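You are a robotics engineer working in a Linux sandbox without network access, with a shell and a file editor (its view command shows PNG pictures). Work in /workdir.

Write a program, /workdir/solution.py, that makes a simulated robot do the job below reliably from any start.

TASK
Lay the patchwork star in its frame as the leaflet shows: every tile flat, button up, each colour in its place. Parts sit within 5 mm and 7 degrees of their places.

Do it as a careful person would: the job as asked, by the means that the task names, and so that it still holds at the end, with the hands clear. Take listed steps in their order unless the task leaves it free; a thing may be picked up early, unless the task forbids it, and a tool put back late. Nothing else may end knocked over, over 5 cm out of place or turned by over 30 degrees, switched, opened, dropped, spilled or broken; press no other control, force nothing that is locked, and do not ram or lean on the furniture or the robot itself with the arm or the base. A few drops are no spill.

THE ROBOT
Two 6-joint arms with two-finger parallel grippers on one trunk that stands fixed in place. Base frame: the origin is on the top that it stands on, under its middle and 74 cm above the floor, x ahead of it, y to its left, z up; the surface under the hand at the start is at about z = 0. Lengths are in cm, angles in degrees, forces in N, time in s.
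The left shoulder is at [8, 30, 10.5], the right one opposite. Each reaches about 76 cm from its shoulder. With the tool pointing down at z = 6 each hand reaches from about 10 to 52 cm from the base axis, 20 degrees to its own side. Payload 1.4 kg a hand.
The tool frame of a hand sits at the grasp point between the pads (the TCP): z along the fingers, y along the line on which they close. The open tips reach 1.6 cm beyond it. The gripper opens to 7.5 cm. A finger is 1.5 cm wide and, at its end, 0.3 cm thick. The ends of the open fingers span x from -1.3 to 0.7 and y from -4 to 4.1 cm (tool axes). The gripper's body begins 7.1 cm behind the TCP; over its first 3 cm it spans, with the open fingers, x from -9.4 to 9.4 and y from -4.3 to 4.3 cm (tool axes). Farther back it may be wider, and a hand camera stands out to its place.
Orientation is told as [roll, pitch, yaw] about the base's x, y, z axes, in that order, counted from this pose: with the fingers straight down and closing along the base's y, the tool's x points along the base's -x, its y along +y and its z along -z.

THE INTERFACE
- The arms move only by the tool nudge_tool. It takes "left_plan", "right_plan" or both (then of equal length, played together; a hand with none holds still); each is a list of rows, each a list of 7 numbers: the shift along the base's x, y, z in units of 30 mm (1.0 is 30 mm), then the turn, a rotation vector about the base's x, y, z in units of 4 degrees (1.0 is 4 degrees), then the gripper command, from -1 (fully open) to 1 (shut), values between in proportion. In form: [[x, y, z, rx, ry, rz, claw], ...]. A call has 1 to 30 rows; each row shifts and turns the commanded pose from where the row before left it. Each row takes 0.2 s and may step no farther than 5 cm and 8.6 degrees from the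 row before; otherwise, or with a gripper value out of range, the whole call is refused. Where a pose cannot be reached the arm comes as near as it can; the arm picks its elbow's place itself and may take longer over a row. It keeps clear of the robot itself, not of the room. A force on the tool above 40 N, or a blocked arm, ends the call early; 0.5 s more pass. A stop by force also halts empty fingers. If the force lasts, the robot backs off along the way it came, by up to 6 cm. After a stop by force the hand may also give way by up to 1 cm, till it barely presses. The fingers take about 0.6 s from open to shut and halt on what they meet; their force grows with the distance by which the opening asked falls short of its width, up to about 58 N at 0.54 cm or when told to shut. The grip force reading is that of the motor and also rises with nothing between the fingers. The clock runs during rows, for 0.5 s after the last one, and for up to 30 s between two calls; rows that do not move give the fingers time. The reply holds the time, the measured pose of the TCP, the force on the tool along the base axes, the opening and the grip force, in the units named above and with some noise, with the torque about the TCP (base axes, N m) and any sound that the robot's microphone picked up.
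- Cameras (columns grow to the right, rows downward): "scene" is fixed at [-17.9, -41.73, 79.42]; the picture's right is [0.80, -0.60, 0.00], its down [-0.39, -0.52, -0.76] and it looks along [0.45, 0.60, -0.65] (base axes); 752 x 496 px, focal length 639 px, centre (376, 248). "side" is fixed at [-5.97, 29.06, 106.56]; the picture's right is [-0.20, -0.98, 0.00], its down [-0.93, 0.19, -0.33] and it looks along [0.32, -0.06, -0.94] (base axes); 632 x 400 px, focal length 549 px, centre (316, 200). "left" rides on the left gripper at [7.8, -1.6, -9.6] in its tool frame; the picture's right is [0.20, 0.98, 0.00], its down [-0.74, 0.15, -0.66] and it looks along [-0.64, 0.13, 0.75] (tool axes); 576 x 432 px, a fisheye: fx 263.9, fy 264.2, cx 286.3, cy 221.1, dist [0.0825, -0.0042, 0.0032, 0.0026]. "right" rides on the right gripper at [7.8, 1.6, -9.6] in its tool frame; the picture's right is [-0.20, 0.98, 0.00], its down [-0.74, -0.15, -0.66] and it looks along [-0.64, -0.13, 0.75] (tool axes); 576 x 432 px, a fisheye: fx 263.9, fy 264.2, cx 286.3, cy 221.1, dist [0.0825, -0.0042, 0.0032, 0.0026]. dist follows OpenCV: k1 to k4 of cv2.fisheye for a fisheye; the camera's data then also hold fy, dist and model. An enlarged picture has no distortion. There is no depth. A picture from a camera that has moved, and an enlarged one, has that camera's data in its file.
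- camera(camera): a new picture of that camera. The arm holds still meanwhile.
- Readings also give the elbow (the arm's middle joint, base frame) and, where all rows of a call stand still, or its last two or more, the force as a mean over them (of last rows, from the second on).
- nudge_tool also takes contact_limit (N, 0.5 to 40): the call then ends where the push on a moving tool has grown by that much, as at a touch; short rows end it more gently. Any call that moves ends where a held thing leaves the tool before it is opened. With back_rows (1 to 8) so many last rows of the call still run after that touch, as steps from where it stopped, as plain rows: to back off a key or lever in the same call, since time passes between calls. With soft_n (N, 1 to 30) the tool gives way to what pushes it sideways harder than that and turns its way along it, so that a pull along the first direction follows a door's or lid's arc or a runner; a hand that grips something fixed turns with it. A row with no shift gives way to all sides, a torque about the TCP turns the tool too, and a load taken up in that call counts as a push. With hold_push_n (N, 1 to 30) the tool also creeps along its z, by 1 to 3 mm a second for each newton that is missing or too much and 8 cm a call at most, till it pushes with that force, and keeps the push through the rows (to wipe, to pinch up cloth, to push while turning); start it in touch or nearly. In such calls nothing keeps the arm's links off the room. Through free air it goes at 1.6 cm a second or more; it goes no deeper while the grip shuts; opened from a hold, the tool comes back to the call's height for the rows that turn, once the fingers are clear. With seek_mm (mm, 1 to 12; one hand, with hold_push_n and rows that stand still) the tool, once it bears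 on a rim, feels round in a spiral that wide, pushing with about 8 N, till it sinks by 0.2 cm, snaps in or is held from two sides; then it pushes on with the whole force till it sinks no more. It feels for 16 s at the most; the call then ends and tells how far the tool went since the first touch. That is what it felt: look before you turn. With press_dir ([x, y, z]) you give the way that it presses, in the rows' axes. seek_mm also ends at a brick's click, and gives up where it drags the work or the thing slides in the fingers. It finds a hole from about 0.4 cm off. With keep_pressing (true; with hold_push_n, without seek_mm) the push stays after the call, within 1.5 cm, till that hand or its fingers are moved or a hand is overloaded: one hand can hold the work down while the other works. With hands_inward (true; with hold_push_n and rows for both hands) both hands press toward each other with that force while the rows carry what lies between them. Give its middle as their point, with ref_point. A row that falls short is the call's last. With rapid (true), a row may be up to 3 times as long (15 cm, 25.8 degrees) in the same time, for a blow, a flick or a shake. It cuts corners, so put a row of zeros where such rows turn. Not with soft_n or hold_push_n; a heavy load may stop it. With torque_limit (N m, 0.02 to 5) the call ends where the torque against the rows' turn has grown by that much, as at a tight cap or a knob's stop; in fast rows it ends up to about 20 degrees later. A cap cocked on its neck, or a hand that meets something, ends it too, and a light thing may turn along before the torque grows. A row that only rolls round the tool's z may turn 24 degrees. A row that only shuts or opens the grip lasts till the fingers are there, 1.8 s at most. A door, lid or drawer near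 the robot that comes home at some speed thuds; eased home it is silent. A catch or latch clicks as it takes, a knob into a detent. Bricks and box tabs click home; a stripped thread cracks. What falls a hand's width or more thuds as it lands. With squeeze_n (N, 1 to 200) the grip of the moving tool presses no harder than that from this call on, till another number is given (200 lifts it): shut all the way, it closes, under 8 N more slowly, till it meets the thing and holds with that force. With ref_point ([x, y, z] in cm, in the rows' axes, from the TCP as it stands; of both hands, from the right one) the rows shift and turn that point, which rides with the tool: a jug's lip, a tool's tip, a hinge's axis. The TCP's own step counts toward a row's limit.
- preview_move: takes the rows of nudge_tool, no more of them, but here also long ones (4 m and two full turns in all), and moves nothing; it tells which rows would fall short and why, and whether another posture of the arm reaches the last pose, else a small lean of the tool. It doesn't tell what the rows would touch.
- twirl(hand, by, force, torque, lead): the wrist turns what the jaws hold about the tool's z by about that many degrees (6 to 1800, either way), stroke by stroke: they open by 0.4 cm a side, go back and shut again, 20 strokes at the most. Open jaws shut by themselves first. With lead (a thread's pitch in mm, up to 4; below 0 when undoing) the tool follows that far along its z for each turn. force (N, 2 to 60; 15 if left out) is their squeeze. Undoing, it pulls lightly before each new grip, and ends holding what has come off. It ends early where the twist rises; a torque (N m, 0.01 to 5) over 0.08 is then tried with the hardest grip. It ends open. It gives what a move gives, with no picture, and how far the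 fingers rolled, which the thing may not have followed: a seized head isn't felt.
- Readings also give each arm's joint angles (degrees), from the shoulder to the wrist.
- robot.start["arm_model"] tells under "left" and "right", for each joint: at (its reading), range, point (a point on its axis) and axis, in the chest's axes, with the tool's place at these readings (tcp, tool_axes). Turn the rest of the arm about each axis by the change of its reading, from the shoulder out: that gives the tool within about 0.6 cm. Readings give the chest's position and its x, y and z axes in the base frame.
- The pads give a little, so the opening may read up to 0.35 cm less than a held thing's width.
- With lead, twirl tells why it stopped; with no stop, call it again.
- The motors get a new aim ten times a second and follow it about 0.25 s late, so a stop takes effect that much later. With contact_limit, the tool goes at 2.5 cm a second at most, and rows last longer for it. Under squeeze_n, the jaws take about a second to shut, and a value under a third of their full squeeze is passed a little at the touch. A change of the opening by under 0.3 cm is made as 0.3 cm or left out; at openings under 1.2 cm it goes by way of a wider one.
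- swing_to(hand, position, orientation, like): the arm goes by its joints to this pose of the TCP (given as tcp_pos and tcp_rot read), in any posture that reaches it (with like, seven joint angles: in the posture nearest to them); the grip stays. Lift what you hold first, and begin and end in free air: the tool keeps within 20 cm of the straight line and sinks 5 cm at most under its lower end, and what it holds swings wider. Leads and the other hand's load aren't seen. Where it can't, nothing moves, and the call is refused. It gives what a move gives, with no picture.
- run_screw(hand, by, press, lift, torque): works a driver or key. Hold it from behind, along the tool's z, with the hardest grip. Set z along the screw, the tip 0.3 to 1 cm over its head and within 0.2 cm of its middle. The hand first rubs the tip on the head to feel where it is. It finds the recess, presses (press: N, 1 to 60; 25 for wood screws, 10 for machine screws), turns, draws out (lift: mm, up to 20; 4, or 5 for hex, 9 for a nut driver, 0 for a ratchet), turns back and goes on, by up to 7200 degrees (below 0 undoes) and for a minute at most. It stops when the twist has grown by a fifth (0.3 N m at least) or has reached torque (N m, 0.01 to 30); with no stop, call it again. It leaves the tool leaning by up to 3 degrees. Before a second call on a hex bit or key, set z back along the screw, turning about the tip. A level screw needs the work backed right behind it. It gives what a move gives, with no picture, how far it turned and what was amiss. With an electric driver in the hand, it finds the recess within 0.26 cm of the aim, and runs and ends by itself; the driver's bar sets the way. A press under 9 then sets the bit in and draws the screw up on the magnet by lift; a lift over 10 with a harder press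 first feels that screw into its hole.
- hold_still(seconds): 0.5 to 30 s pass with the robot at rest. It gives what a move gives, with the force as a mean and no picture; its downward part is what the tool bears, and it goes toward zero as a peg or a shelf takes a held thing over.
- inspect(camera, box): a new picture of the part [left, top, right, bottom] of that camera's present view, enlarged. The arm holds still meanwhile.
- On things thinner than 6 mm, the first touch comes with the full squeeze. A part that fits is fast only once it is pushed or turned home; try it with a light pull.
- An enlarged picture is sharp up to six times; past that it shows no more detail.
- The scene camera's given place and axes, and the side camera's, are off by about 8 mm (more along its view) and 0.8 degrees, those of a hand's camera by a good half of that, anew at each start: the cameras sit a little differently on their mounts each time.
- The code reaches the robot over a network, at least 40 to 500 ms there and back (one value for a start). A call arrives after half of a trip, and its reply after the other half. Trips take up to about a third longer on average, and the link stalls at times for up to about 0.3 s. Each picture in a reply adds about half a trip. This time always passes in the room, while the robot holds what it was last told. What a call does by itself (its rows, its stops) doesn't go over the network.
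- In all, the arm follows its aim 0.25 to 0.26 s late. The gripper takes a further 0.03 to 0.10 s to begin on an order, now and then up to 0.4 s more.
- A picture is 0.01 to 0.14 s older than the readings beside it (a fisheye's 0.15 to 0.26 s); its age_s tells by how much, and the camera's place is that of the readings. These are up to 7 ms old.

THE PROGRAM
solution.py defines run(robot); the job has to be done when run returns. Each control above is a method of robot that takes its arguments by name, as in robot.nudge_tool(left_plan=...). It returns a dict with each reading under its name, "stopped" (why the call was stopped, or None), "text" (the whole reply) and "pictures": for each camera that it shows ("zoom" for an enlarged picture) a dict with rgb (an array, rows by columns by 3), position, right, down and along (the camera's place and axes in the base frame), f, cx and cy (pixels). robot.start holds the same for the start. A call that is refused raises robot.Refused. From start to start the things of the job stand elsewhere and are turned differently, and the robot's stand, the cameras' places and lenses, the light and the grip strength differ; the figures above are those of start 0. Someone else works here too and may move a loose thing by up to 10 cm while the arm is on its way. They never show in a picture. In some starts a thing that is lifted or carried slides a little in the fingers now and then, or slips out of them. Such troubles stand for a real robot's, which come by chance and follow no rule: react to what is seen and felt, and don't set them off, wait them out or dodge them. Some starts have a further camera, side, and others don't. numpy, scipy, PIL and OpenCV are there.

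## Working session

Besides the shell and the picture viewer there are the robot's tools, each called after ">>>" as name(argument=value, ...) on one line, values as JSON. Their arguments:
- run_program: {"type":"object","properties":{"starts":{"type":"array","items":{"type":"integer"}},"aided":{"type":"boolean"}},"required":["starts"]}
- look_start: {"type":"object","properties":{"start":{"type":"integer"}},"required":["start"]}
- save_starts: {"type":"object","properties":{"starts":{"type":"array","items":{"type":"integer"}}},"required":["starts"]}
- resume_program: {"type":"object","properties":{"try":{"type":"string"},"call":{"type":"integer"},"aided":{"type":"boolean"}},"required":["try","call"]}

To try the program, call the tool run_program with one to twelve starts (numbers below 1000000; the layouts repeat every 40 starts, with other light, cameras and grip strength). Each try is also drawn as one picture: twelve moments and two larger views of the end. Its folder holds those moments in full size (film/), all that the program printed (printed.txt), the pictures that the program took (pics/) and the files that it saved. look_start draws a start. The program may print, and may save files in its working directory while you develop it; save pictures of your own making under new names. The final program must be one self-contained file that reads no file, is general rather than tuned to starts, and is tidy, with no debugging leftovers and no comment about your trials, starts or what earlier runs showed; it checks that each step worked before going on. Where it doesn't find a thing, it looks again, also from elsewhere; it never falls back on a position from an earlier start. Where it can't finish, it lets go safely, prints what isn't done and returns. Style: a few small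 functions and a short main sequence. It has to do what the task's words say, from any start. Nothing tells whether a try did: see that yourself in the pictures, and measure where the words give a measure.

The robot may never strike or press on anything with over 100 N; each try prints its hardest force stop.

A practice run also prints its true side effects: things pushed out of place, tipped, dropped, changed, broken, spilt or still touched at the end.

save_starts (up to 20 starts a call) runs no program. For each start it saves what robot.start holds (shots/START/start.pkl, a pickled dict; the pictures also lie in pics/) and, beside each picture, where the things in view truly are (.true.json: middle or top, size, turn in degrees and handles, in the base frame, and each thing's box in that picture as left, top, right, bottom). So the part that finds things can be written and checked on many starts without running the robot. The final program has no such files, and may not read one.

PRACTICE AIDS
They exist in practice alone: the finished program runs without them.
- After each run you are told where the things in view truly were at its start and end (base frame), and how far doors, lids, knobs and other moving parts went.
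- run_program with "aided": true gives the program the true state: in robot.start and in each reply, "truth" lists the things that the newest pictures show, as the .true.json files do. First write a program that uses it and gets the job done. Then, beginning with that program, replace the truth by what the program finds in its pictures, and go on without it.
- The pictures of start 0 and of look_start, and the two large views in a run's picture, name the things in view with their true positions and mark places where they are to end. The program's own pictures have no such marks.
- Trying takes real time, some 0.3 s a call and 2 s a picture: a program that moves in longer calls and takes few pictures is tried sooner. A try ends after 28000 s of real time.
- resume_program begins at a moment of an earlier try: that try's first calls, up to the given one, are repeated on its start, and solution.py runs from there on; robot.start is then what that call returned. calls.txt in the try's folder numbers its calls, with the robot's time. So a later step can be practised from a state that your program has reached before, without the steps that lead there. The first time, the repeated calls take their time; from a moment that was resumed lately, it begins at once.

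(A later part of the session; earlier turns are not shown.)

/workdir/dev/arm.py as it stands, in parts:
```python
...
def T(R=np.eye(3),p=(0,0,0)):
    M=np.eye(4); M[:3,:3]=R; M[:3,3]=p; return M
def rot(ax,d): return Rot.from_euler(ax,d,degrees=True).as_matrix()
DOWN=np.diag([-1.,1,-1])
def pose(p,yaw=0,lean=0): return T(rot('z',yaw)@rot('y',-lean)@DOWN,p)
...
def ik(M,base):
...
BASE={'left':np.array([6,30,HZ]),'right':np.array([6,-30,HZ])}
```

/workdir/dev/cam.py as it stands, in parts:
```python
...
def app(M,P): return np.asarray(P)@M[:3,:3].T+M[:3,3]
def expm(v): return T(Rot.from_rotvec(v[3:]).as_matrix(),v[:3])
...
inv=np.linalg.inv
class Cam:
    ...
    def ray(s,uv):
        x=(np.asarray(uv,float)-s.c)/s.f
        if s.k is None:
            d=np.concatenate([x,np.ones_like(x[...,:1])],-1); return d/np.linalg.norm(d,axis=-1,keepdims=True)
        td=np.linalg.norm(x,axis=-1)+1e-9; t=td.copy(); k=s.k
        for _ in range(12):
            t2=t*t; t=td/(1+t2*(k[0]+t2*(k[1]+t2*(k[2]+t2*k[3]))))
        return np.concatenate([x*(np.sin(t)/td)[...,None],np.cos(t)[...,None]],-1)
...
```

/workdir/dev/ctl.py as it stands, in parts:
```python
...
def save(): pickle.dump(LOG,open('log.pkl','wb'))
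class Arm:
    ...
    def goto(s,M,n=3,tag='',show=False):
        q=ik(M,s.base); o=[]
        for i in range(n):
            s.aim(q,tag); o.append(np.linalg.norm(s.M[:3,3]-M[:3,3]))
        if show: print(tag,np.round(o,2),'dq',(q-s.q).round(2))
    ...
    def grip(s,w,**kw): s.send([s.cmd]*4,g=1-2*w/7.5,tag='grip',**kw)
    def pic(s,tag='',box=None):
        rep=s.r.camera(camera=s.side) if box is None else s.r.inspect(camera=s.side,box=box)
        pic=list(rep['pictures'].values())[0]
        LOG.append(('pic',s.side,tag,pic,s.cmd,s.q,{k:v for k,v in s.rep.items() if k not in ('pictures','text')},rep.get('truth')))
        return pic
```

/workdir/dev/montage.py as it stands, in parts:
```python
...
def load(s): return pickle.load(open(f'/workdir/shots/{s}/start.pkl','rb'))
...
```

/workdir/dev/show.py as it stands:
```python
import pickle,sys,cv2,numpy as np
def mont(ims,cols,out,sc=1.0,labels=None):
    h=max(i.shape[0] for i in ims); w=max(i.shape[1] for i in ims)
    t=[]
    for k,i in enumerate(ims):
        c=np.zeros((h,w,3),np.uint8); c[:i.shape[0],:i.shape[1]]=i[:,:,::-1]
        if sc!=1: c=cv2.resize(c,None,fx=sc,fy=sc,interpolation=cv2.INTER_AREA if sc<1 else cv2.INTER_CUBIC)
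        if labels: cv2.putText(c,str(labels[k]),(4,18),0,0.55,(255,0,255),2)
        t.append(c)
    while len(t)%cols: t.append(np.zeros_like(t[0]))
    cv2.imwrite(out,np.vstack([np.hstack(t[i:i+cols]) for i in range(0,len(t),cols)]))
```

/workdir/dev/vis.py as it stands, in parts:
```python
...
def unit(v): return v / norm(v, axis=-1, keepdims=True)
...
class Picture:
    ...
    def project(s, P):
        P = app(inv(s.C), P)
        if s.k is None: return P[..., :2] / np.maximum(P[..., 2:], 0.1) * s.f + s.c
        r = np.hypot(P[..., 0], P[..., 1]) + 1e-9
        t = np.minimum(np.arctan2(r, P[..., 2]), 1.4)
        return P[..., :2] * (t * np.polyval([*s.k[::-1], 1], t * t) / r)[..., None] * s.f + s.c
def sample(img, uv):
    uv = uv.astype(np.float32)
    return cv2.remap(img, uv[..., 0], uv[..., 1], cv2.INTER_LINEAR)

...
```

View /workdir/start0/pics/000_scene.png

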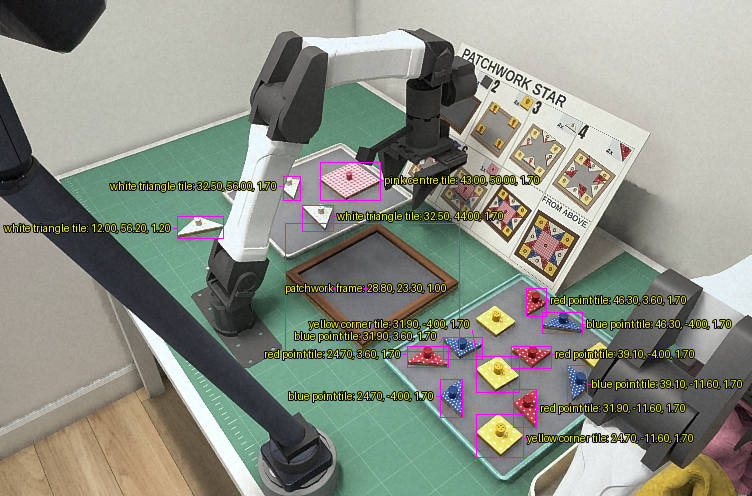

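View /workdir/start0/pics/000_left.png

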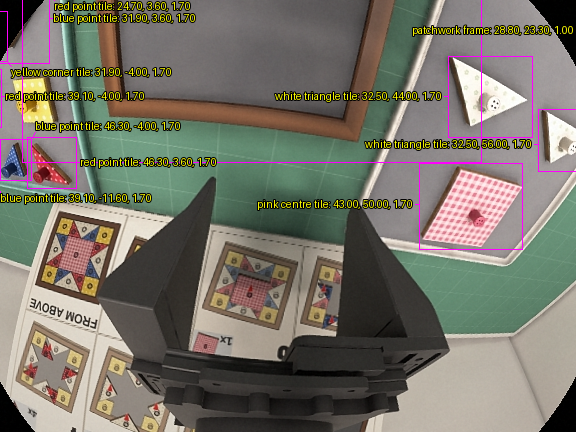

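```bash
cd /workdir; ls runs runs/*; ls out; cat solution.py | tail -40; cat shots/0/pics/000_scene.true.json | head -c 2500
```

```text
runs:
002_start1
004_start0
005_start0
005_start8
006_start0
006_start6

runs/002_start1:
pics

runs/004_start0:
calls.txt
film
film.png
pics
printed.txt
solution.py

runs/005_start0:
calls.txt
film
film.png
log.pkl
pics
printed.txt
solution.py

runs/005_start8:
calls.txt
film
film.png
log.pkl
pics
printed.txt
solution.py

runs/006_start0:
calls.txt
film
film.png
log.pkl
pics
printed.txt
solution.py

runs/006_start6:
calls.txt
film
film.png
log.pkl
pics
printed.txt
solution.py
a.png
f1.pkl
m_scene_0.png
m_scene_12.png
m_scene_24.png
m_scene_36.png
m_side_0.png
m_side_12.png
m_side_24.png
m_side_36.png
            s.aim(q,tag); o.append(np.linalg.norm(s.M[:3,3]-M[:3,3]))
        if show: print(tag,np.round(o,2),'dq',(q-s.q).round(2))
    def relax(s,tag='relax'):
        s.line(s.q+(s.lead[1]+s.lead[-1])/2,tag=tag)
    def grip(s,w,**kw): s.send([s.cmd]*4,g=1-2*w/7.5,tag='grip',**kw)
    def pic(s,tag='',box=None):
        rep=s.r.camera(camera=s.side) if box is None else s.r.inspect(camera=s.side,box=box)
        pic=list(rep['pictures'].values())[0]
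        LOG.append(('pic',s.side,tag,pic,s.cmd,s.q,{k:v for k,v in s.rep.items() if k not in ('pictures','text')},rep.get('truth')))
        return pic
def run(robot):
    np.set_printoptions(suppress=True,linewidth=250,precision=2)
    a=Arm(robot,'left')
    fr=[t for t in robot.start['truth'] if 'frame' in t['name']][0]['centre']
    c=np.array([fr[0]-2,fr[1],6.5])
    a.goto(pose(c+[0,0,3]),tag='go'); a.goto(pose(c),tag='go'); a.grip(1.5)
    q0=a.q.copy()
    for j in range(6):
        for d in (2,0,-2,0):
            q=q0.copy(); q[j]+=d*(2 if j==5 else 1)
            a.aim(q); a.aim(q); a.pic(f'j{j} {d}')
            if d==0: a.relax(); a.pic(f'j{j} relax')
    rng=np.random.default_rng(0); p=c.copy()
    for i in range(14):
        p=c+rng.uniform(-1,1,3)*[1,.3,.15][i%3]
        a.goto(pose(p,rng.uniform(-2,2)),5,'fine',True); a.pic('fine')
    print(a.lead)
    if fr[1]>20:
      for z in (3,7):
        for r in (9,11,13,15,17,19):
            line=''
            for roll in range(-110,111,20):
                W=np.array([6+r+4.4*np.cos(np.radians(roll)),30])
                Ms=[]
                B=pose([6+r,30,z],roll); A=fk(a.cmd,a.base)
                rep=robot.preview_move(left_plan=[[*map(float,(B[:3,3]-A[:3,3])/3),*map(float,np.degrees(Rot.from_matrix(B[:3,:3]@A[:3,:3].T).as_rotvec())/4),0.3]])
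                ok=rep['text'].startswith('every'); line+=' %4d%s'%(ik(B,a.base)[5],'.' if ok else 'X')
                if not ok and roll in(-10,70) and z==3: print(rep['text'][:250])
            print(z,r,line)
    save()
{"time_s": 0.0, "things": [{"name": "patchwork frame", "centre": [28.8, 23.3, 1.0], "size": [21.2, 21.2, 2.0], "yaw": -177.0, "tilt": 0, "foot_top_z": [0.0, 2.0], "box": [285, 223, 459, 351]}, {"name": "pink centre tile", "centre": [43.0, 50.0, 1.7], "size": [8.9, 8.9, 2.4], "yaw": -87.0, "tilt": 0, "foot_top_z": [0.5, 2.9], "box": [320, 162, 380, 200]}, {"name": "red point tile", "centre": [24.7, 3.6, 1.7], "size": [4.4, 4.4, 2.4], "yaw": -177.0, "tilt": 0, "foot_top_z": [0.5, 2.9], "box": [407, 346, 448, 367]}, {"name": "red point tile", "centre": [31.9, -11.6, 1.7], "size": [4.4, 4.4, 2.4], "yaw": -94.0, "tilt": 0, "foot_top_z": [0.5, 2.9], "box": [513, 389, 536, 427]}, {"name": "red point tile", "centre": [39.1, -4.0, 1.7], "size": [4.4, 4.4, 2.4], "yaw": 2.0, "tilt": 0, "foot_top_z": [0.5, 2.9], "box": [511, 346, 551, 368]}, {"name": "red point tile", "centre": [46.3, 3.6, 1.7], "size": [4.4, 4.4, 2.4], "yaw": 88.0, "tilt": 0, "foot_top_z": [0.5, 2.9], "box": [526, 288, 546, 316]}, {"name": "blue point tile", "centre": [24.7, -4.0, 1.7], "size": [4.4, 4.4, 2.4], "yaw": -87.0, "tilt": 0, "foot_top_z": [0.5, 2.9], "box": [440, 379, 462, 417]}, {"name": "blue point tile", "centre": [31.9, 3.6, 1.7], "size": [4.4, 4.4, 2.4], "yaw": -4.0, "tilt": 0, "foot_top_z": [0.5, 2.9], "box": [443, 337, 482, 359]}, {"name": "blue point tile", "centre": [39.1, -11.6, 1.7], "size": [4.4, 4.4, 2.4], "yaw": 92.0, "tilt": 0, "foot_top_z": [0.5, 2.9], "box": [567, 365, 587, 401]}, {"name": "blue point tile", "centre": [46.3, -4.0, 1.7], "size": [4.4, 4.4, 2.4], "yaw":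 178.0, "tilt": 0, "foot_top_z": [0.5, 2.9], "box": [542, 312, 582, 333]}, {"name": "white triangle tile", "centre": [12.0, 56.2, 1.2], "size": [8.9, 4.4, 2.4], "yaw": -19.0, "tilt": 0, "foot_top_z": [0.0, 2.4], "box": [177, 216, 223, 238]}, {"name": "white triangle tile", "centre": [11.9, 41.4, 1.2], "size": [8.9, 4.4, 2.4], "yaw": 179.0, "tilt": 0, "foot_top_z": [0.0, 2.4]}, {"name": "white triangle tile", "centre": [32.5, 56.0, 1.7], "size": [8.9, 4.4, 2.4], "yaw": -88.0, "tilt": 0, "foot_top_z": [0.5, 2.9], "box": [283, 176, 300, 200]}, {"name": "white triangle tile", "centre": [32.5, 44.0, 1.7], "size": [8.9, 4.4, 2.4], "yaw": -92.0, "tilt": 0, "foot_top_z": [0.5, 2.9], "box": [302, 205, 333, 231]}, {"name": "yellow corner tile", "centre": [24.7, -11.6, 1.7], "size": [4.4, 4.4, 2.4], "yaw": -87.0, "tilt": 0, "foot_top_z": [0.5, 2.9], "box": [476, 414, 523, 457]}, {"name": "yellow corner tile", "centre": [
```

```bash
cd /workdir; cat > dev/e7.py <<'EOF'
def proj(p,P):
    d=np.array(P)-p['position']; x,y,z=d@p['right'],d@p['down'],d@p['along']; r=np.hypot(x,y); t=np.arctan2(r,z)
    return np.array([x,y])/r*t*(1+0.0825*t*t)*p['f']+[p['cx'],p['cy']]
def zoom(a,p,P,h,tag):
    u=proj(p,P); u=np.clip(u,h,[576-h,432-h]); a.pic(tag,[int(u[0]-h),int(u[1]-h),int(u[0]+h),int(u[1]+h)])
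def run(robot):
    a=Arm(robot,'left')
    a.goto(pose([33,25,13],0,0),2); a.goto(pose([36,40,9],0,15),3); p=a.pic('A')
    zoom(a,p,[32.5,44,1.5],90,'white'); zoom(a,p,[43,50,1.5],90,'pink'); zoom(a,p,[36,32,1.5],90,'frame')
    a.goto(pose([33,25,12],-30,0),2); p=a.pic('B')
    a.goto(pose([33,4,8],-40,10),3); p=a.pic('C')
    zoom(a,p,[24.7,3.6,1.5],70,'red'); zoom(a,p,[31.9,3.6,1.5],70,'blue'); zoom(a,p,[31.9,-4,1.5],60,'yellow')
    a.goto(pose([22,6,9],-60,0),3); p=a.pic('D')
    a.goto(pose([24,46,9],40,0),3); p=a.pic('E')
    a.pic('tipL',[165,150,261,246]); a.pic('tipR',[310,170,406,266])
    a.grip(3.2); p=a.pic('E3'); a.pic('tips3',[215,150,355,290])
    a.grip(1.4); p=a.pic('E1'); a.pic('tips1',[235,160,335,260])
    save()
EOF
cat dev/arm.py dev/ctl.py dev/e7.py > solution.py
```

```text
(no output)
```

>>> run_program(starts=[0], aided=true)

```text
start 0: the program ran to its end; ended at 37 s after 35 calls; force stops 0; side effects: none; picture: runs/007_start0/film.png
truly, at the start (base frame, cm): patchwork frame middle [28.8, 23.3, 1.0], turned -177.0 degrees; pink centre tile middle [43.0, 50.0, 1.7], turned -87.0 degrees; red point tile middle [24.7, 3.6, 1.7], turned -177.0 degrees; red point tile middle [31.9, -11.6, 1.7], turned -94.0 degrees; red point tile middle [39.1, -4.0, 1.7], turned 2.0 degrees; red point tile middle [46.3, 3.6, 1.7], turned 88.0 degrees; blue point tile middle [24.7, -4.0, 1.7], turned -87.0 degrees; blue point tile middle [31.9, 3.6, 1.7], turned -4.0 degrees; blue point tile middle [39.1, -11.6, 1.7], turned 92.0 degrees; blue point tile middle [46.3, -4.0, 1.7], turned 178.0 degrees; white triangle tile middle [12.0, 56.2, 1.2], turned -19.0 degrees; white triangle tile middle [11.9, 41.4, 1.2],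 turned 179.0 degrees; white triangle tile middle [32.5, 56.0, 1.7], turned -88.0 degrees; white triangle tile middle [32.5, 44.0, 1.7], turned -92.0 degrees; yellow corner tile middle [24.7, -11.6, 1.7], turned -87.0 degrees; yellow corner tile middle [31.9, -4.0, 1.7], turned -94.0 degrees
truly, at the end (base frame, cm): patchwork frame middle [28.8, 23.3, 1.0], turned -177.0 degrees; pink centre tile middle [43.0, 50.0, 1.7], turned -87.0 degrees; red point tile middle [24.7, 3.6, 1.7], turned -177.0 degrees; red point tile middle [31.9, -11.6, 1.7], turned -94.0 degrees; red point tile middle [39.1, -4.0, 1.7], turned 2.0 degrees; red point tile middle [46.3, 3.6, 1.7], turned 88.0 degrees; blue point tile middle [24.7, -4.0, 1.7], turned -87.0 degrees; blue point tile middle [31.9, 3.6, 1.7], turned -4.0 degrees; blue point tile middle [39.1, -11.6, 1.7], turned 92.0 degrees; blue point tile middle [46.3, -4.0, 1.7], turned 178.0 degrees; white triangle tile middle [12.0, 56.2, 1.2], turned -19.0 degrees; white triangle tile middle [11.9, 41.4, 1.2], turned 179.0 degrees; white triangle tile middle [32.5, 56.0, 1.7], turned -88.0 degrees; white triangle tile middle [32.5, 44.0, 1.7], turned -92.0 degrees; yellow corner tile middle [24.7, -11.6, 1.7], turned -87.0 degrees; yellow corner tile middle [31.9, -4.0, 1.7], turned -94.0 degrees
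```

```bash
cd /workdir/dev; python -c "
import pickle
from show import mont
L=[l for l in pickle.load(open('../runs/007_start0/log.pkl','rb')) if l[0]=='pic']
print([l[2] for l in L])
d={l[2]:l[3]['rgb'] for l in L}
mont([d[k] for k in ['white','pink','frame','red','blue','yellow']],3,'../out/a.png')
mont([d[k] for k in ['tipL','tipR','tips3','tips1','D','E']],3,'../out/b.png')
"
```

```text
['A', 'white', 'pink', 'frame', 'B', 'C', 'red', 'blue', 'yellow', 'D', 'E', 'tipL', 'tipR', 'E3', 'tips3', 'E1', 'tips1']
```

View /workdir/out/a.png

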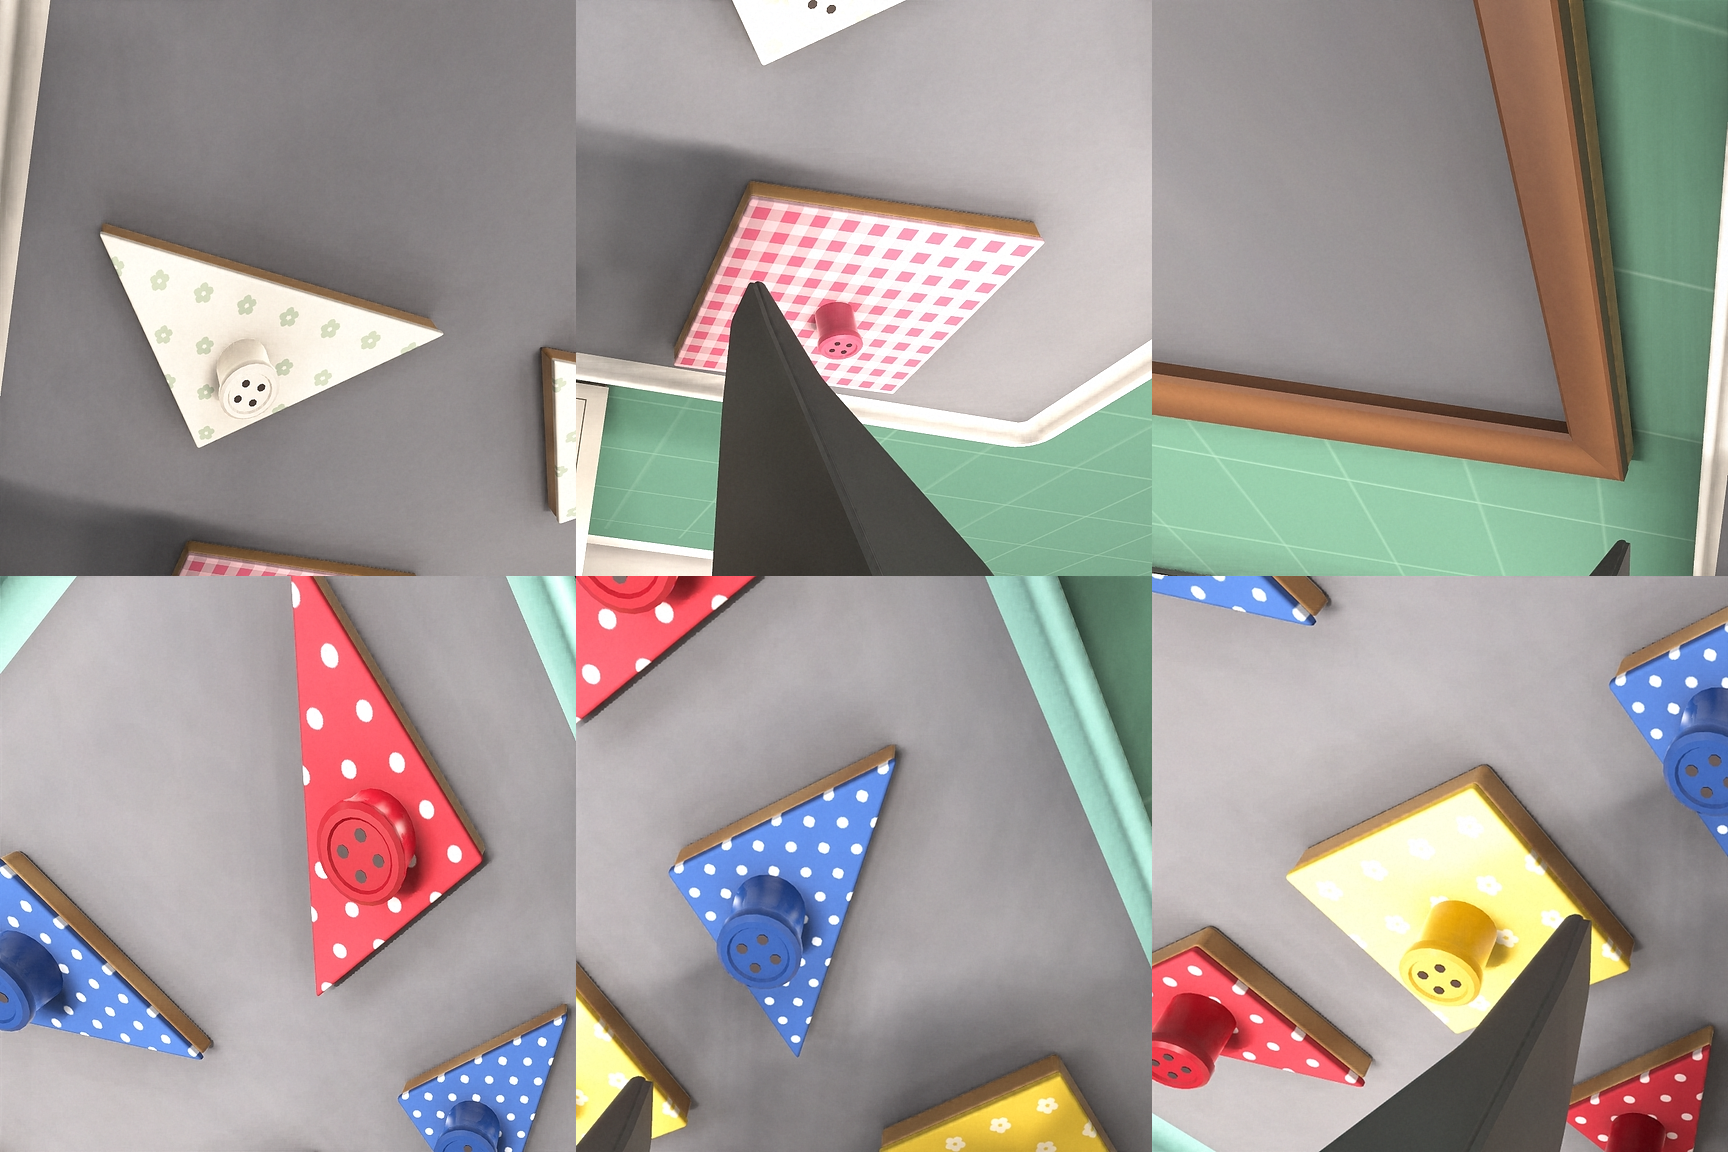

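View /workdir/out/b.png

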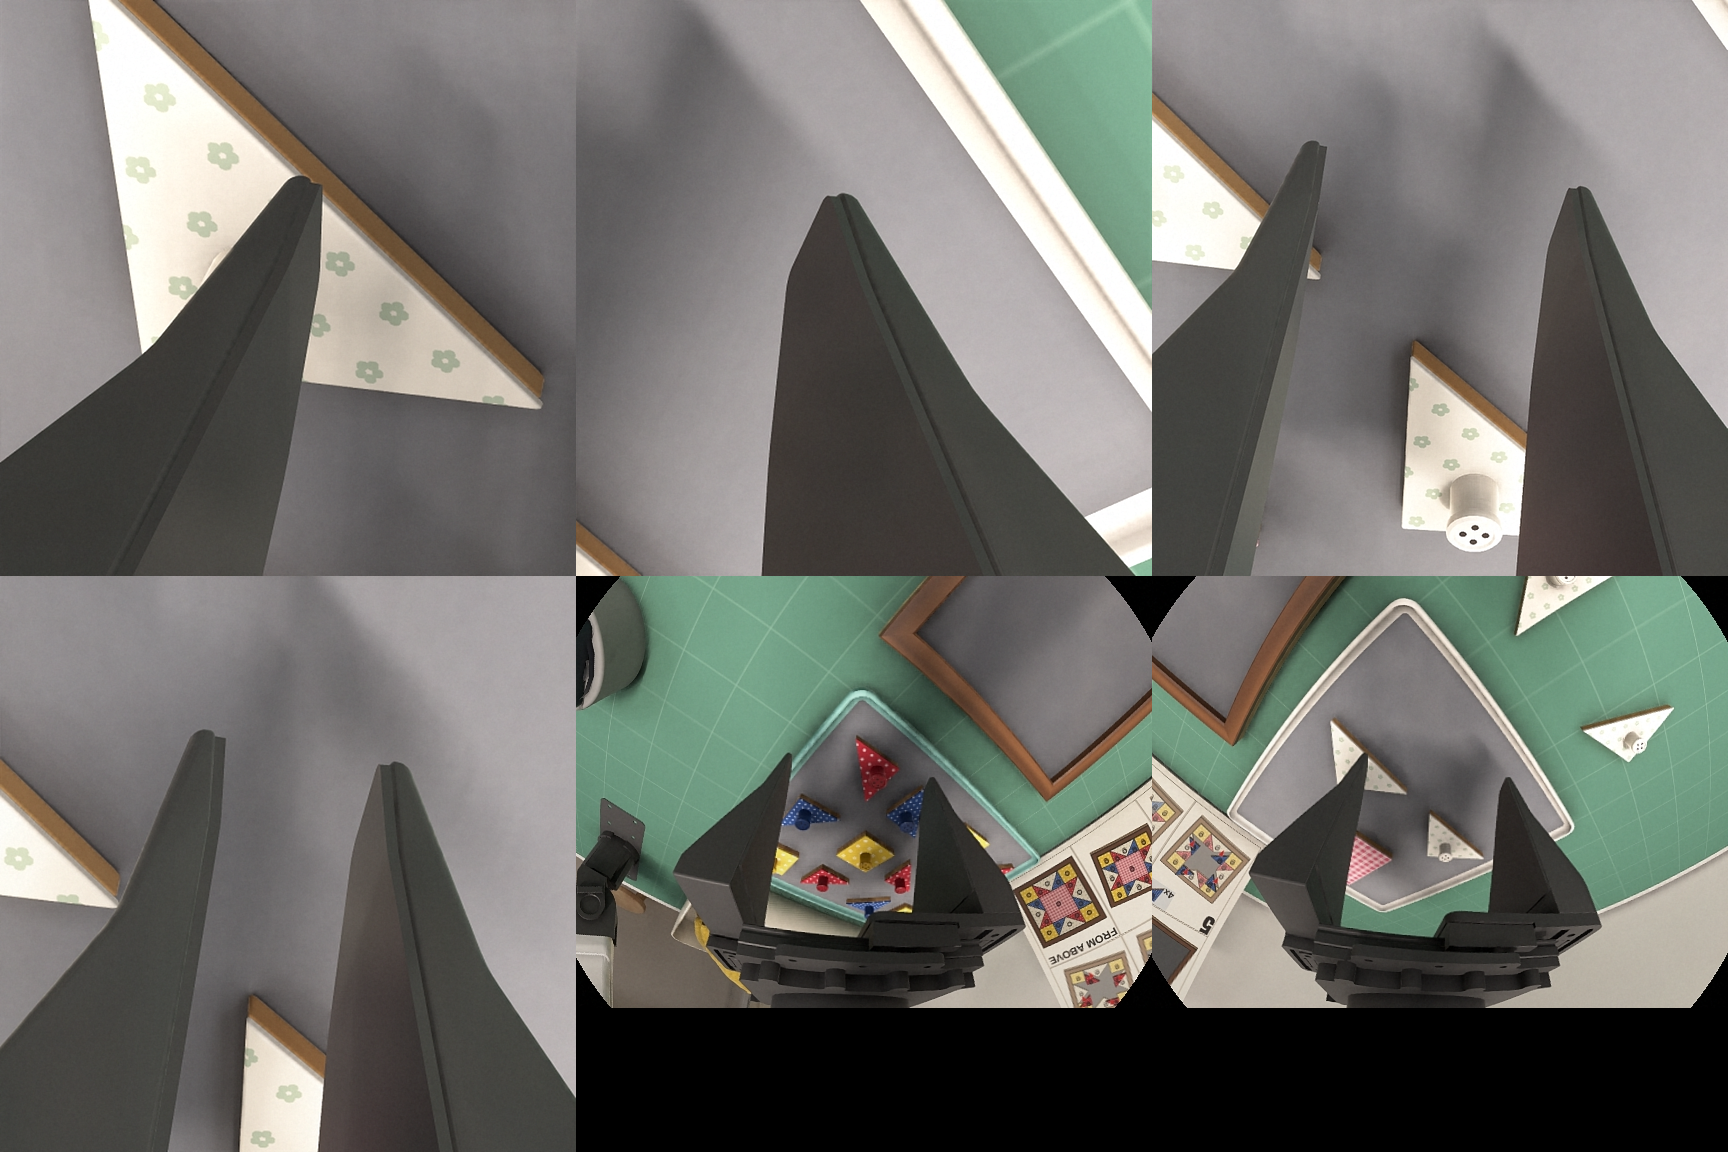

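```bash
cd /workdir/dev; cat > fing2.py <<'EOF'
import pickle,numpy as np
from cam import *
from arm import rot,DOWN
np.set_printoptions(suppress=True,precision=2,linewidth=200)
L={l[2]:l for l in pickle.load(open('../runs/007_start0/log.pkl','rb')) if l[0]=='pic'}
def cam(k):
    l=L[k]; M=T(rot('xyz',l[6]['left_tcp_rot'])@DOWN,l[6]['left_tcp_pos']); c=Cam(l[3]); c.T=inv(M)@c.T
    return c,l[6]['left_gripper_width']
for k in ('tipL','tipR','tips3','tips1'): c,w=cam(k); print(k,w,c.f,c.c,c.T[:3,3],c.T[:3,2],c.T[:3,0])
obs=[('tipL',-1,0,(322,184)),('tipL',-1,1,(320,272)),('tipL',-1,2,(150,350)),('tipR',1,0,(251,197)),('tipR',1,1,(214,272)),('tipR',1,2,(396,390)),
('tips3',-1,0,(174,147)),('tips3',-1,2,(84,272)),('tips3',1,0,(417,189)),('tips3',1,1,(396,248)),('tips3',1,2,(501,332)),
('tips1',-1,0,(225,162)),('tips1',-1,2,(108,351)),('tips1',1,0,(380,190)),('tips1',1,1,(356,274)),('tips1',1,2,(490,400)),
('tipL',-1,3,(299,178)),('tipR',1,3,(268,194)),('tips3',-1,3,(160,142)),('tips3',1,3,(429,187)),('tips1',-1,3,(204,155)),('tips1',1,3,(398,187))]
def res(v):
    E=expm(np.r_[0,v[0],0,v[1],0,v[2]]); P=v[3:].reshape(-1,3); r=[]
    for k,s,i,uv in obs:
        c,w=cam(k); p=P[i]*[1,s,1]+[0,s*w/2,0]
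        r+=list(c.proj(app(inv(c.T)@E,p))-uv)
    return np.array(r)
x=least_squares(res,np.r_[0,0,0,0.1,0,1.6,-.6,0,1.6,0,.8,-.9,0,.2,1.6],loss='soft_l1')
print(x.x[:3]*[1,57,57]); print(x.x[3:].reshape(-1,3)); print(x.fun.reshape(-1,2).T.round(0))
E=expm(np.r_[0,x.x[0],0,x.x[1],0,x.x[2]])
def on_pad(k,s,uv,off=0):
    c,w=cam(k); C=inv(E)@c.T; d=C[:3,:3]@c.ray(uv); t=(s*(w/2+off)-C[1,3])/d[1]; return C[:3,3]+t*d
print('far edge',on_pad('tipR',1,(186,576)),on_pad('tipR',1,(197,420)),on_pad('tipL',-1,(265,576)),on_pad('tips3',1,(365,576)))
print('near edge',on_pad('tipR',1,(405,576)),on_pad('tipL',-1,(130,576)))
EOF
python fing2.py; python -c "
import pickle,cv2
from show import mont
L=[l for l in pickle.load(open('../runs/007_start0/log.pkl','rb')) if l[0]=='pic']
d={l[2]:l[3]['rgb'] for l in L}
mont([d[k] for k in ['A','B','C','E3','E1','D']],3,'../out/a.png')
"
```

```text
tipL 7.5 [1443.9 1443.9] [714.9 424.9] [ 7.82 -1.6  -9.65] [-0.64  0.13  0.75] [ 0.2   0.98 -0.  ]
tipR 7.5 [1463.9 1463.9] [-131.9  306.4] [ 7.82 -1.6  -9.65] [-0.64  0.13  0.75] [ 0.2   0.98 -0.  ]
tips3 3.25 [1046.9 1046.9] [293.3 292.6] [ 7.82 -1.58 -9.64] [-0.64  0.13  0.75] [0.2  0.98 0.  ]
tips1 1.45 [1486.3 1486.3] [295.6 352.6] [ 7.82 -1.58 -9.66] [-0.64  0.13  0.75] [ 0.2   0.98 -0.  ]
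[0.08 0.55 0.26]
[[ 0.17  0.01  1.81]
 [-0.82 -0.    1.79]
 [ 0.02  0.85 -0.69]
 [ 0.16  0.2   1.9 ]]
[[ -1.  -1.   0.   0.  -0.  -0.   1.  -2.   1.   1.   3.  -1.   1.  -1.  -3.  -1.   2.  -0.   1.   2.  -0.   1.]
 [  1.   1.   3.  -1.   1.   9.   0.  -1.  -0.  -2.   2.   1. -13.  -1.  -2.  -4.  -1.   0.  -0.   1.  -0.   1.]]
far edge [-2.82  3.75 -0.54] [-1.87  3.75  0.71] [-2.69 -3.75 -0.45] [-3.52  1.62 -1.79]
near edge [ 0.44  3.75 -3.06] [ 1.22 -3.75 -4.  ]
```

View /workdir/out/a.png

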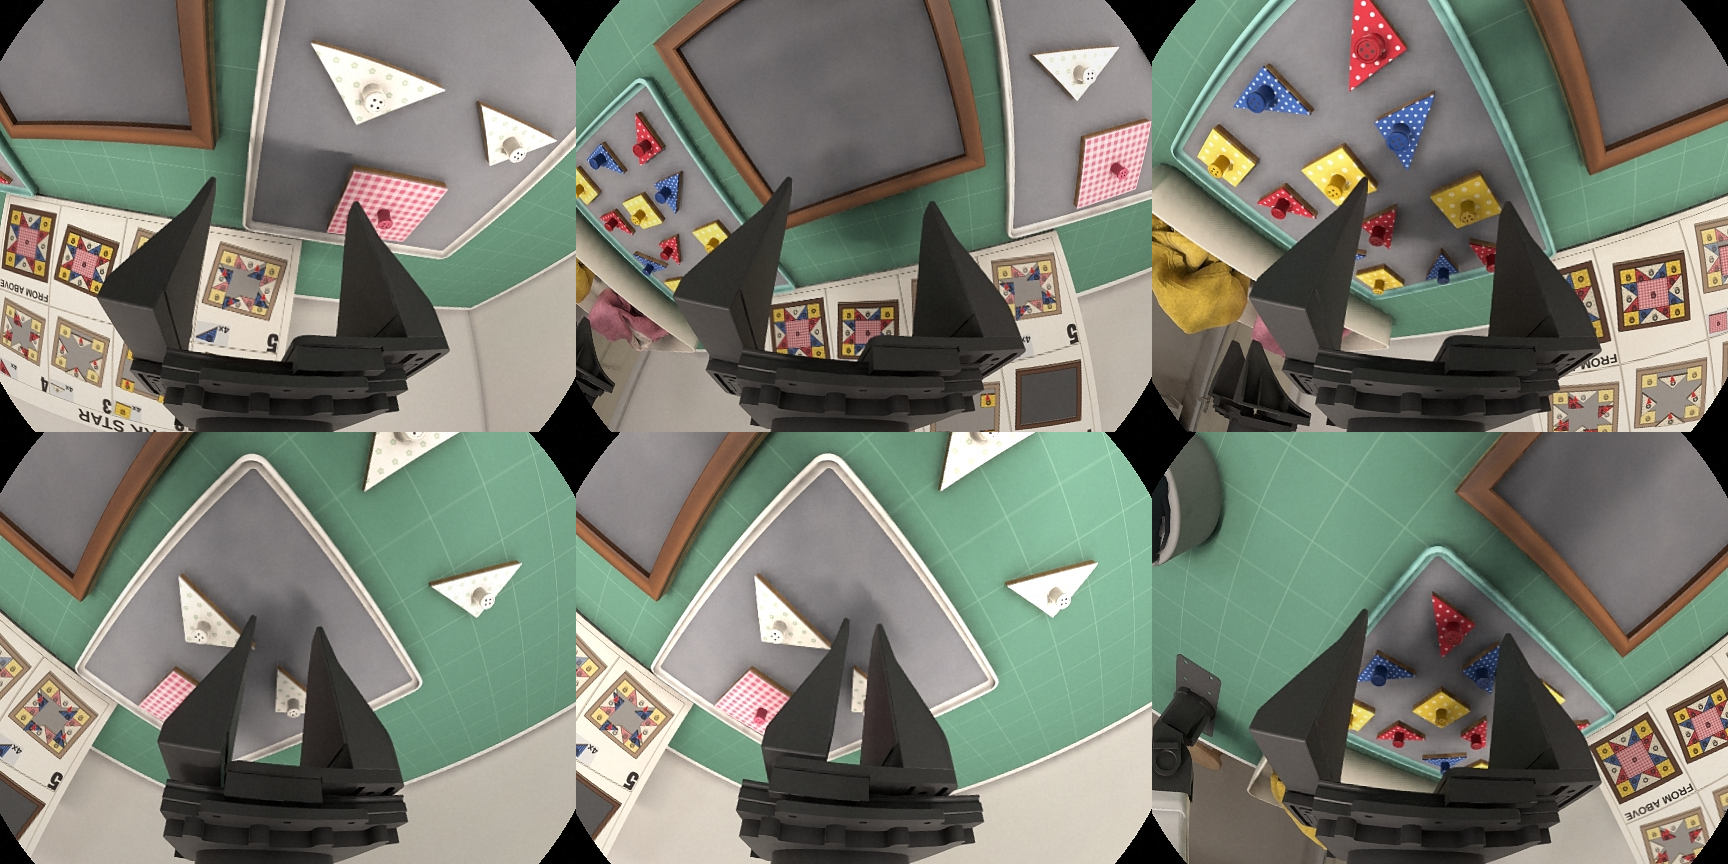

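```bash
cd /workdir/dev; cat > plan0.py <<'EOF'
import json,glob,pickle,numpy as np
from arm import *
from numpy.linalg import norm
d=pickle.load(open('../shots/0/start.pkl','rb'))
print([(j['range']) for j in d['arm_model']['left']['joints']] if 'joints' in d['arm_model']['left'] else d['arm_model']['left'])
def reach(z,yaw,lean,margin):
    best=0
    for r in np.arange(30,70,0.25):
        q=ik(pose([6+r,30,z],yaw,lean),BASE['left'])
        if q is not None and q[3]<=11.7-margin and abs(q[5])<=118-margin and q[2]>20: best=r
    return best
for z in (3,7.5):
  for lean in (-20,-10,0,10,15,20,30):
    print(z,lean,[reach(z,y,lean,3) for y in (0,30,60,80,100,110)])
for s in range(40):
    th={}
    for f in glob.glob(f'../shots/{s}/pics/*.true.json'):
        for t in json.load(open(f))['things']: th[tuple(t['centre'])]=t
    fr=[t for t in th.values() if 'frame' in t['name']][0]['centre']
    o=[]
    fl,frr=[norm(np.array(fr[:2])-BASE[a][:2]) for a in('left','right')]
    for t in th.values():
        if 'frame' in t['name']: continue
        l,r=[norm(np.array(t['centre'][:2])-BASE[a][:2]) for a in('left','right')]
        direct=min(max(l,fl+(4 if t['name'][0]!='p' else 0)),max(r,frr+(4 if t['name'][0]!='p' else 0)))
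        if direct>46: o.append('%s%d/%d'%(t['name'][0],direct,min(l,r)))
    print(s,fr[:2],int(fl),int(frr),' '.join(o))
EOF
python plan0.py
```

```text
{'at': [0.65, 24.82, 0.0, 76.41, 78.79, 88.84, 0.98], 'range': [[-148.0, 173.0], [-88.0, 118.0], [0.0, 0.0], [2.0, 175.0], [-88.0, 88.0], [2.0, 178.0], [-118.0, 118.0]], 'point': [[6.0, 30.0, -4.09], [8.0, 29.97, 0.0], [8.0, 29.97, 0.0], [19.08, 29.85, 23.97], [44.28, 29.56, 25.08], [48.23, 29.52, 17.68], [44.27, 29.49, 14.15]], 'axis': [[0.0, 0.0, -1.0], [0.0114, 0.9999, 0.0], [0.0, 0.0, 0.0], [0.0114, 0.9999, 0.0], [0.0114, 0.9999, 0.0], [0.9999, -0.0114, -0.0004], [0.0006, 0.0202, 0.9998]], 'slides': [False, False, False, False, False, False, False], 'tcp': [39.87, 29.2, 1.06], 'tool_axes': [[-1.0, -0.0057, 0.0007], [-0.0057, 0.9998, -0.0202], [-0.0006, -0.0202, -0.9998]]}
3 -20 [np.float64(33.0), np.float64(35.0), np.float64(40.75), np.float64(46.25), np.float64(51.5), np.float64(53.75)]
3 -10 [np.float64(39.5), np.float64(40.75), np.float64(44.5), np.float64(47.75), np.float64(51.0), np.float64(52.5)]
3 0 [np.float64(45.5), np.float64(46.0), np.float64(47.5), np.float64(49.0), np.float64(50.5), np.float64(51.25)]
3 10 [np.float64(49.75), np.float64(49.75), np.float64(49.75), np.float64(49.75), np.float64(49.5), np.float64(49.0)]
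3 15 [np.float64(51.75), np.float64(51.5), np.float64(50.75), np.float64(50.0), np.float64(48.75), np.float64(47.75)]
3 20 [np.float64(54.0), np.float64(53.5), np.float64(51.75), np.float64(50.5), np.float64(47.75), np.float64(46.25)]
3 30 [np.float64(58.5), np.float64(57.25), np.float64(54.0), np.float64(51.0), np.float64(45.75), 0]
7.5 -20 [0, 0, np.float64(36.25), np.float64(42.5), np.float64(49.25), np.float64(52.25)]
7.5 -10 [np.float64(35.25), np.float64(36.75), np.float64(40.75), np.float64(44.5), np.float64(48.5), np.float64(50.5)]
7.5 0 [np.float64(42.5), np.float64(43.0), np.float64(44.5), np.float64(45.75), np.float64(47.5), np.float64(48.25)]
7.5 10 [np.float64(47.75), np.float64(47.75), np.float64(47.75), np.float64(47.0), np.float64(46.0), np.float64(45.25)]
7.5 15 [np.float64(50.0), np.float64(49.75), np.float64(49.0), np.float64(47.5), np.float64(45.0), np.float64(43.5)]
7.5 20 [np.float64(52.25), np.float64(51.75), np.float64(50.0), np.float64(48.0), np.float64(44.0), np.float64(41.5)]
7.5 30 [np.float64(56.75), np.float64(55.5), np.float64(52.25), np.float64(48.5), np.float64(40.75), 0]
0 [28.8, 23.3] 23 57 r49/31 r47/42 r48/48 b53/37 b52/47
1 [30.4, 3.5] 36 41 
2 [31.0, 2.9] 36 41 
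3 [32.7, 22.9] 27 59 r49/31 r47/42 r48/48 b53/37 b52/47
4 [25.5, 28.0] 19 61 b46/36
5 [25.9, 28.7] 19 61 b46/36
6 [24.9, -1.3] 36 34 
7 [28.2, 28.6] 22 62 b46/36
8 [29.9, 12.8] 29 49 r53/27 r53/37 r53/46 b47/24 b53/34 b53/43 y53/20 y51/30
9 [24.6, -2.5] 37 33 
10 [26.7, 26.8] 20 60 b46/36
11 [33.5, -2.2] 42 39 w46/11 w46/16 w46/26 w46/28
12 [30.3, 13.7] 29 50 r54/27 r54/36 r54/46 b47/24 b54/34 b54/43 y51/30
13 [28.1, 8.1] 31 44 r48/21 r48/30 r48/39 b48/17 b46/27 b48/28 b48/36 y48/14 y48/23
14 [31.4, 13.2] 30 50 r54/27 r54/36 r54/46 b47/24 b54/34 b54/43 y51/30
15 [31.7, 3.3] 37 42 r46/23 r46/25 r46/33 r46/42 b46/19 b46/29 b46/33 b46/40 y46/26
16 [30.5, 3.0] 36 41 
17 [31.3, 2.4] 37 41 
18 [29.7, 12.0] 29 48 r52/27 r52/36 r52/46 b47/24 b52/34 b52/43 y51/30
19 [30.5, -8.0] 45 32 w49/11 w49/22 w49/30
20 [30.0, 3.2] 35 40 
21 [34.0, 22.6] 28 59 r49/31 r47/42 r48/48 b53/37 b52/47
22 [29.6, -6.2] 43 33 w47/17 w47/28 w47/26
23 [29.6, 7.8] 32 44 r48/26 r48/34 r48/44 b48/21 b48/31 b48/33 b48/41 y48/28
24 [31.3, 21.9] 26 57 r49/31 r47/42 r48/48 b53/37 b52/47
25 [34.1, 3.0] 38 43 r47/23 r47/25 r47/33 r47/42 b47/19 b47/29 b47/33 b47/40 y47/26
26 [29.7, 12.6] 29 48 r52/27 r52/36 r52/46 b47/24 b52/34 b52/43 y51/30
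27 [24.8, 27.5] 18 60 b46/36
28 [30.5, 3.8] 35 41 
29 [27.1, -16.9] 51 24 p51/42 w54/30
30 [28.7, -7.0] 43 32 w47/14 w47/21 w47/26
31 [30.0, 2.3] 36 40 
32 [32.8, 23.1] 27 59 r49/31 r47/42 r48/48 b53/37 b52/47
33 [31.9, 21.2] 27 57 r49/31 r47/42 r48/48 b53/37 b52/47
34 [33.1, -16.5] 53 30 p53/42 w51/25
35 [30.1, -2.0] 40 36 
36 [32.8, 24.1] 27 60 r49/31 r47/42 r48/48 b53/37 b52/47
37 [32.2, 24.3] 26 60 r49/31 r46/42 r48/48 b53/37 b52/47
38 [29.6, 7.6] 32 44 r48/26 r48/34 r48/44 b48/21 b48/31 b48/33 b48/41 y48/19 y48/28
39 [32.4, 22.2] 27 58 r49/31 r47/42 r48/48 b53/37 b52/47
```

```bash
cd /workdir/dev; cat > leaf.py <<'EOF'
from vis import *
from cam import Cam
from show import mont
import pickle,json,glob
d=pickle.load(open('../shots/0/start.pkl','rb'))
def tri(obs):
    A=0;b=0
    for k,uv in obs:
        c=Cam(d['pictures'][k]); r=c.T[:3,:3]@c.ray(uv); Q=np.eye(3)-np.outer(r,r); A=A+Q; b=b+Q@c.T[:3,3]
    return np.linalg.solve(A,b)
P=tri([('scene',(553,243)),('left',(78,255))]); print(P)
up=unit(np.array([15.5,0,27.])); ims=[];lab=[]
for s in range(40):
    d=pickle.load(open(f'../shots/{s}/start.pkl','rb')); th=[]
    for f in glob.glob(f'../shots/{s}/pics/*.true.json'): th+=json.load(open(f))['things']
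    fr=[t for t in th if 'frame' in t['name']][0]['centre']
    sm=[t['centre'] for t in th if t['name'][:3] in('red','blu')]
    xs=np.array([c[0] for c in sm]); dx=0 if np.sum(np.min(abs(xs[:,None]-[24.7,31.9,39.1,46.3]),1)<0.3)>3 else -5
    c=P+[dx,fr[1]-23.3,0]
    g=np.arange(-10,10,0.1); Q=c+(-g[:,None,None])*up+(-g[None,:,None])*np.array([0,1,0])
    best=None
    for k,p in d['pictures'].items():
        p=Picture(p); uv=p.project(Q); im=sample(p.rgb,uv); m=im[50:150,50:150]
        sc=np.mean(np.minimum(abs(np.diff(m[...,0]-m[...,2],axis=1)),15))*(app(inv(p.C),c)[2]>0)
        if best is None or sc>best[0]: best=(sc,im,k)
    ims.append(np.uint8(best[1])); lab.append(f'{s}{best[2][:2]}')
mont(ims,8,'../out/a.png',1,lab)
EOF
python leaf.py
```

```text
[57.5102852   7.8040827   5.61667695]
```

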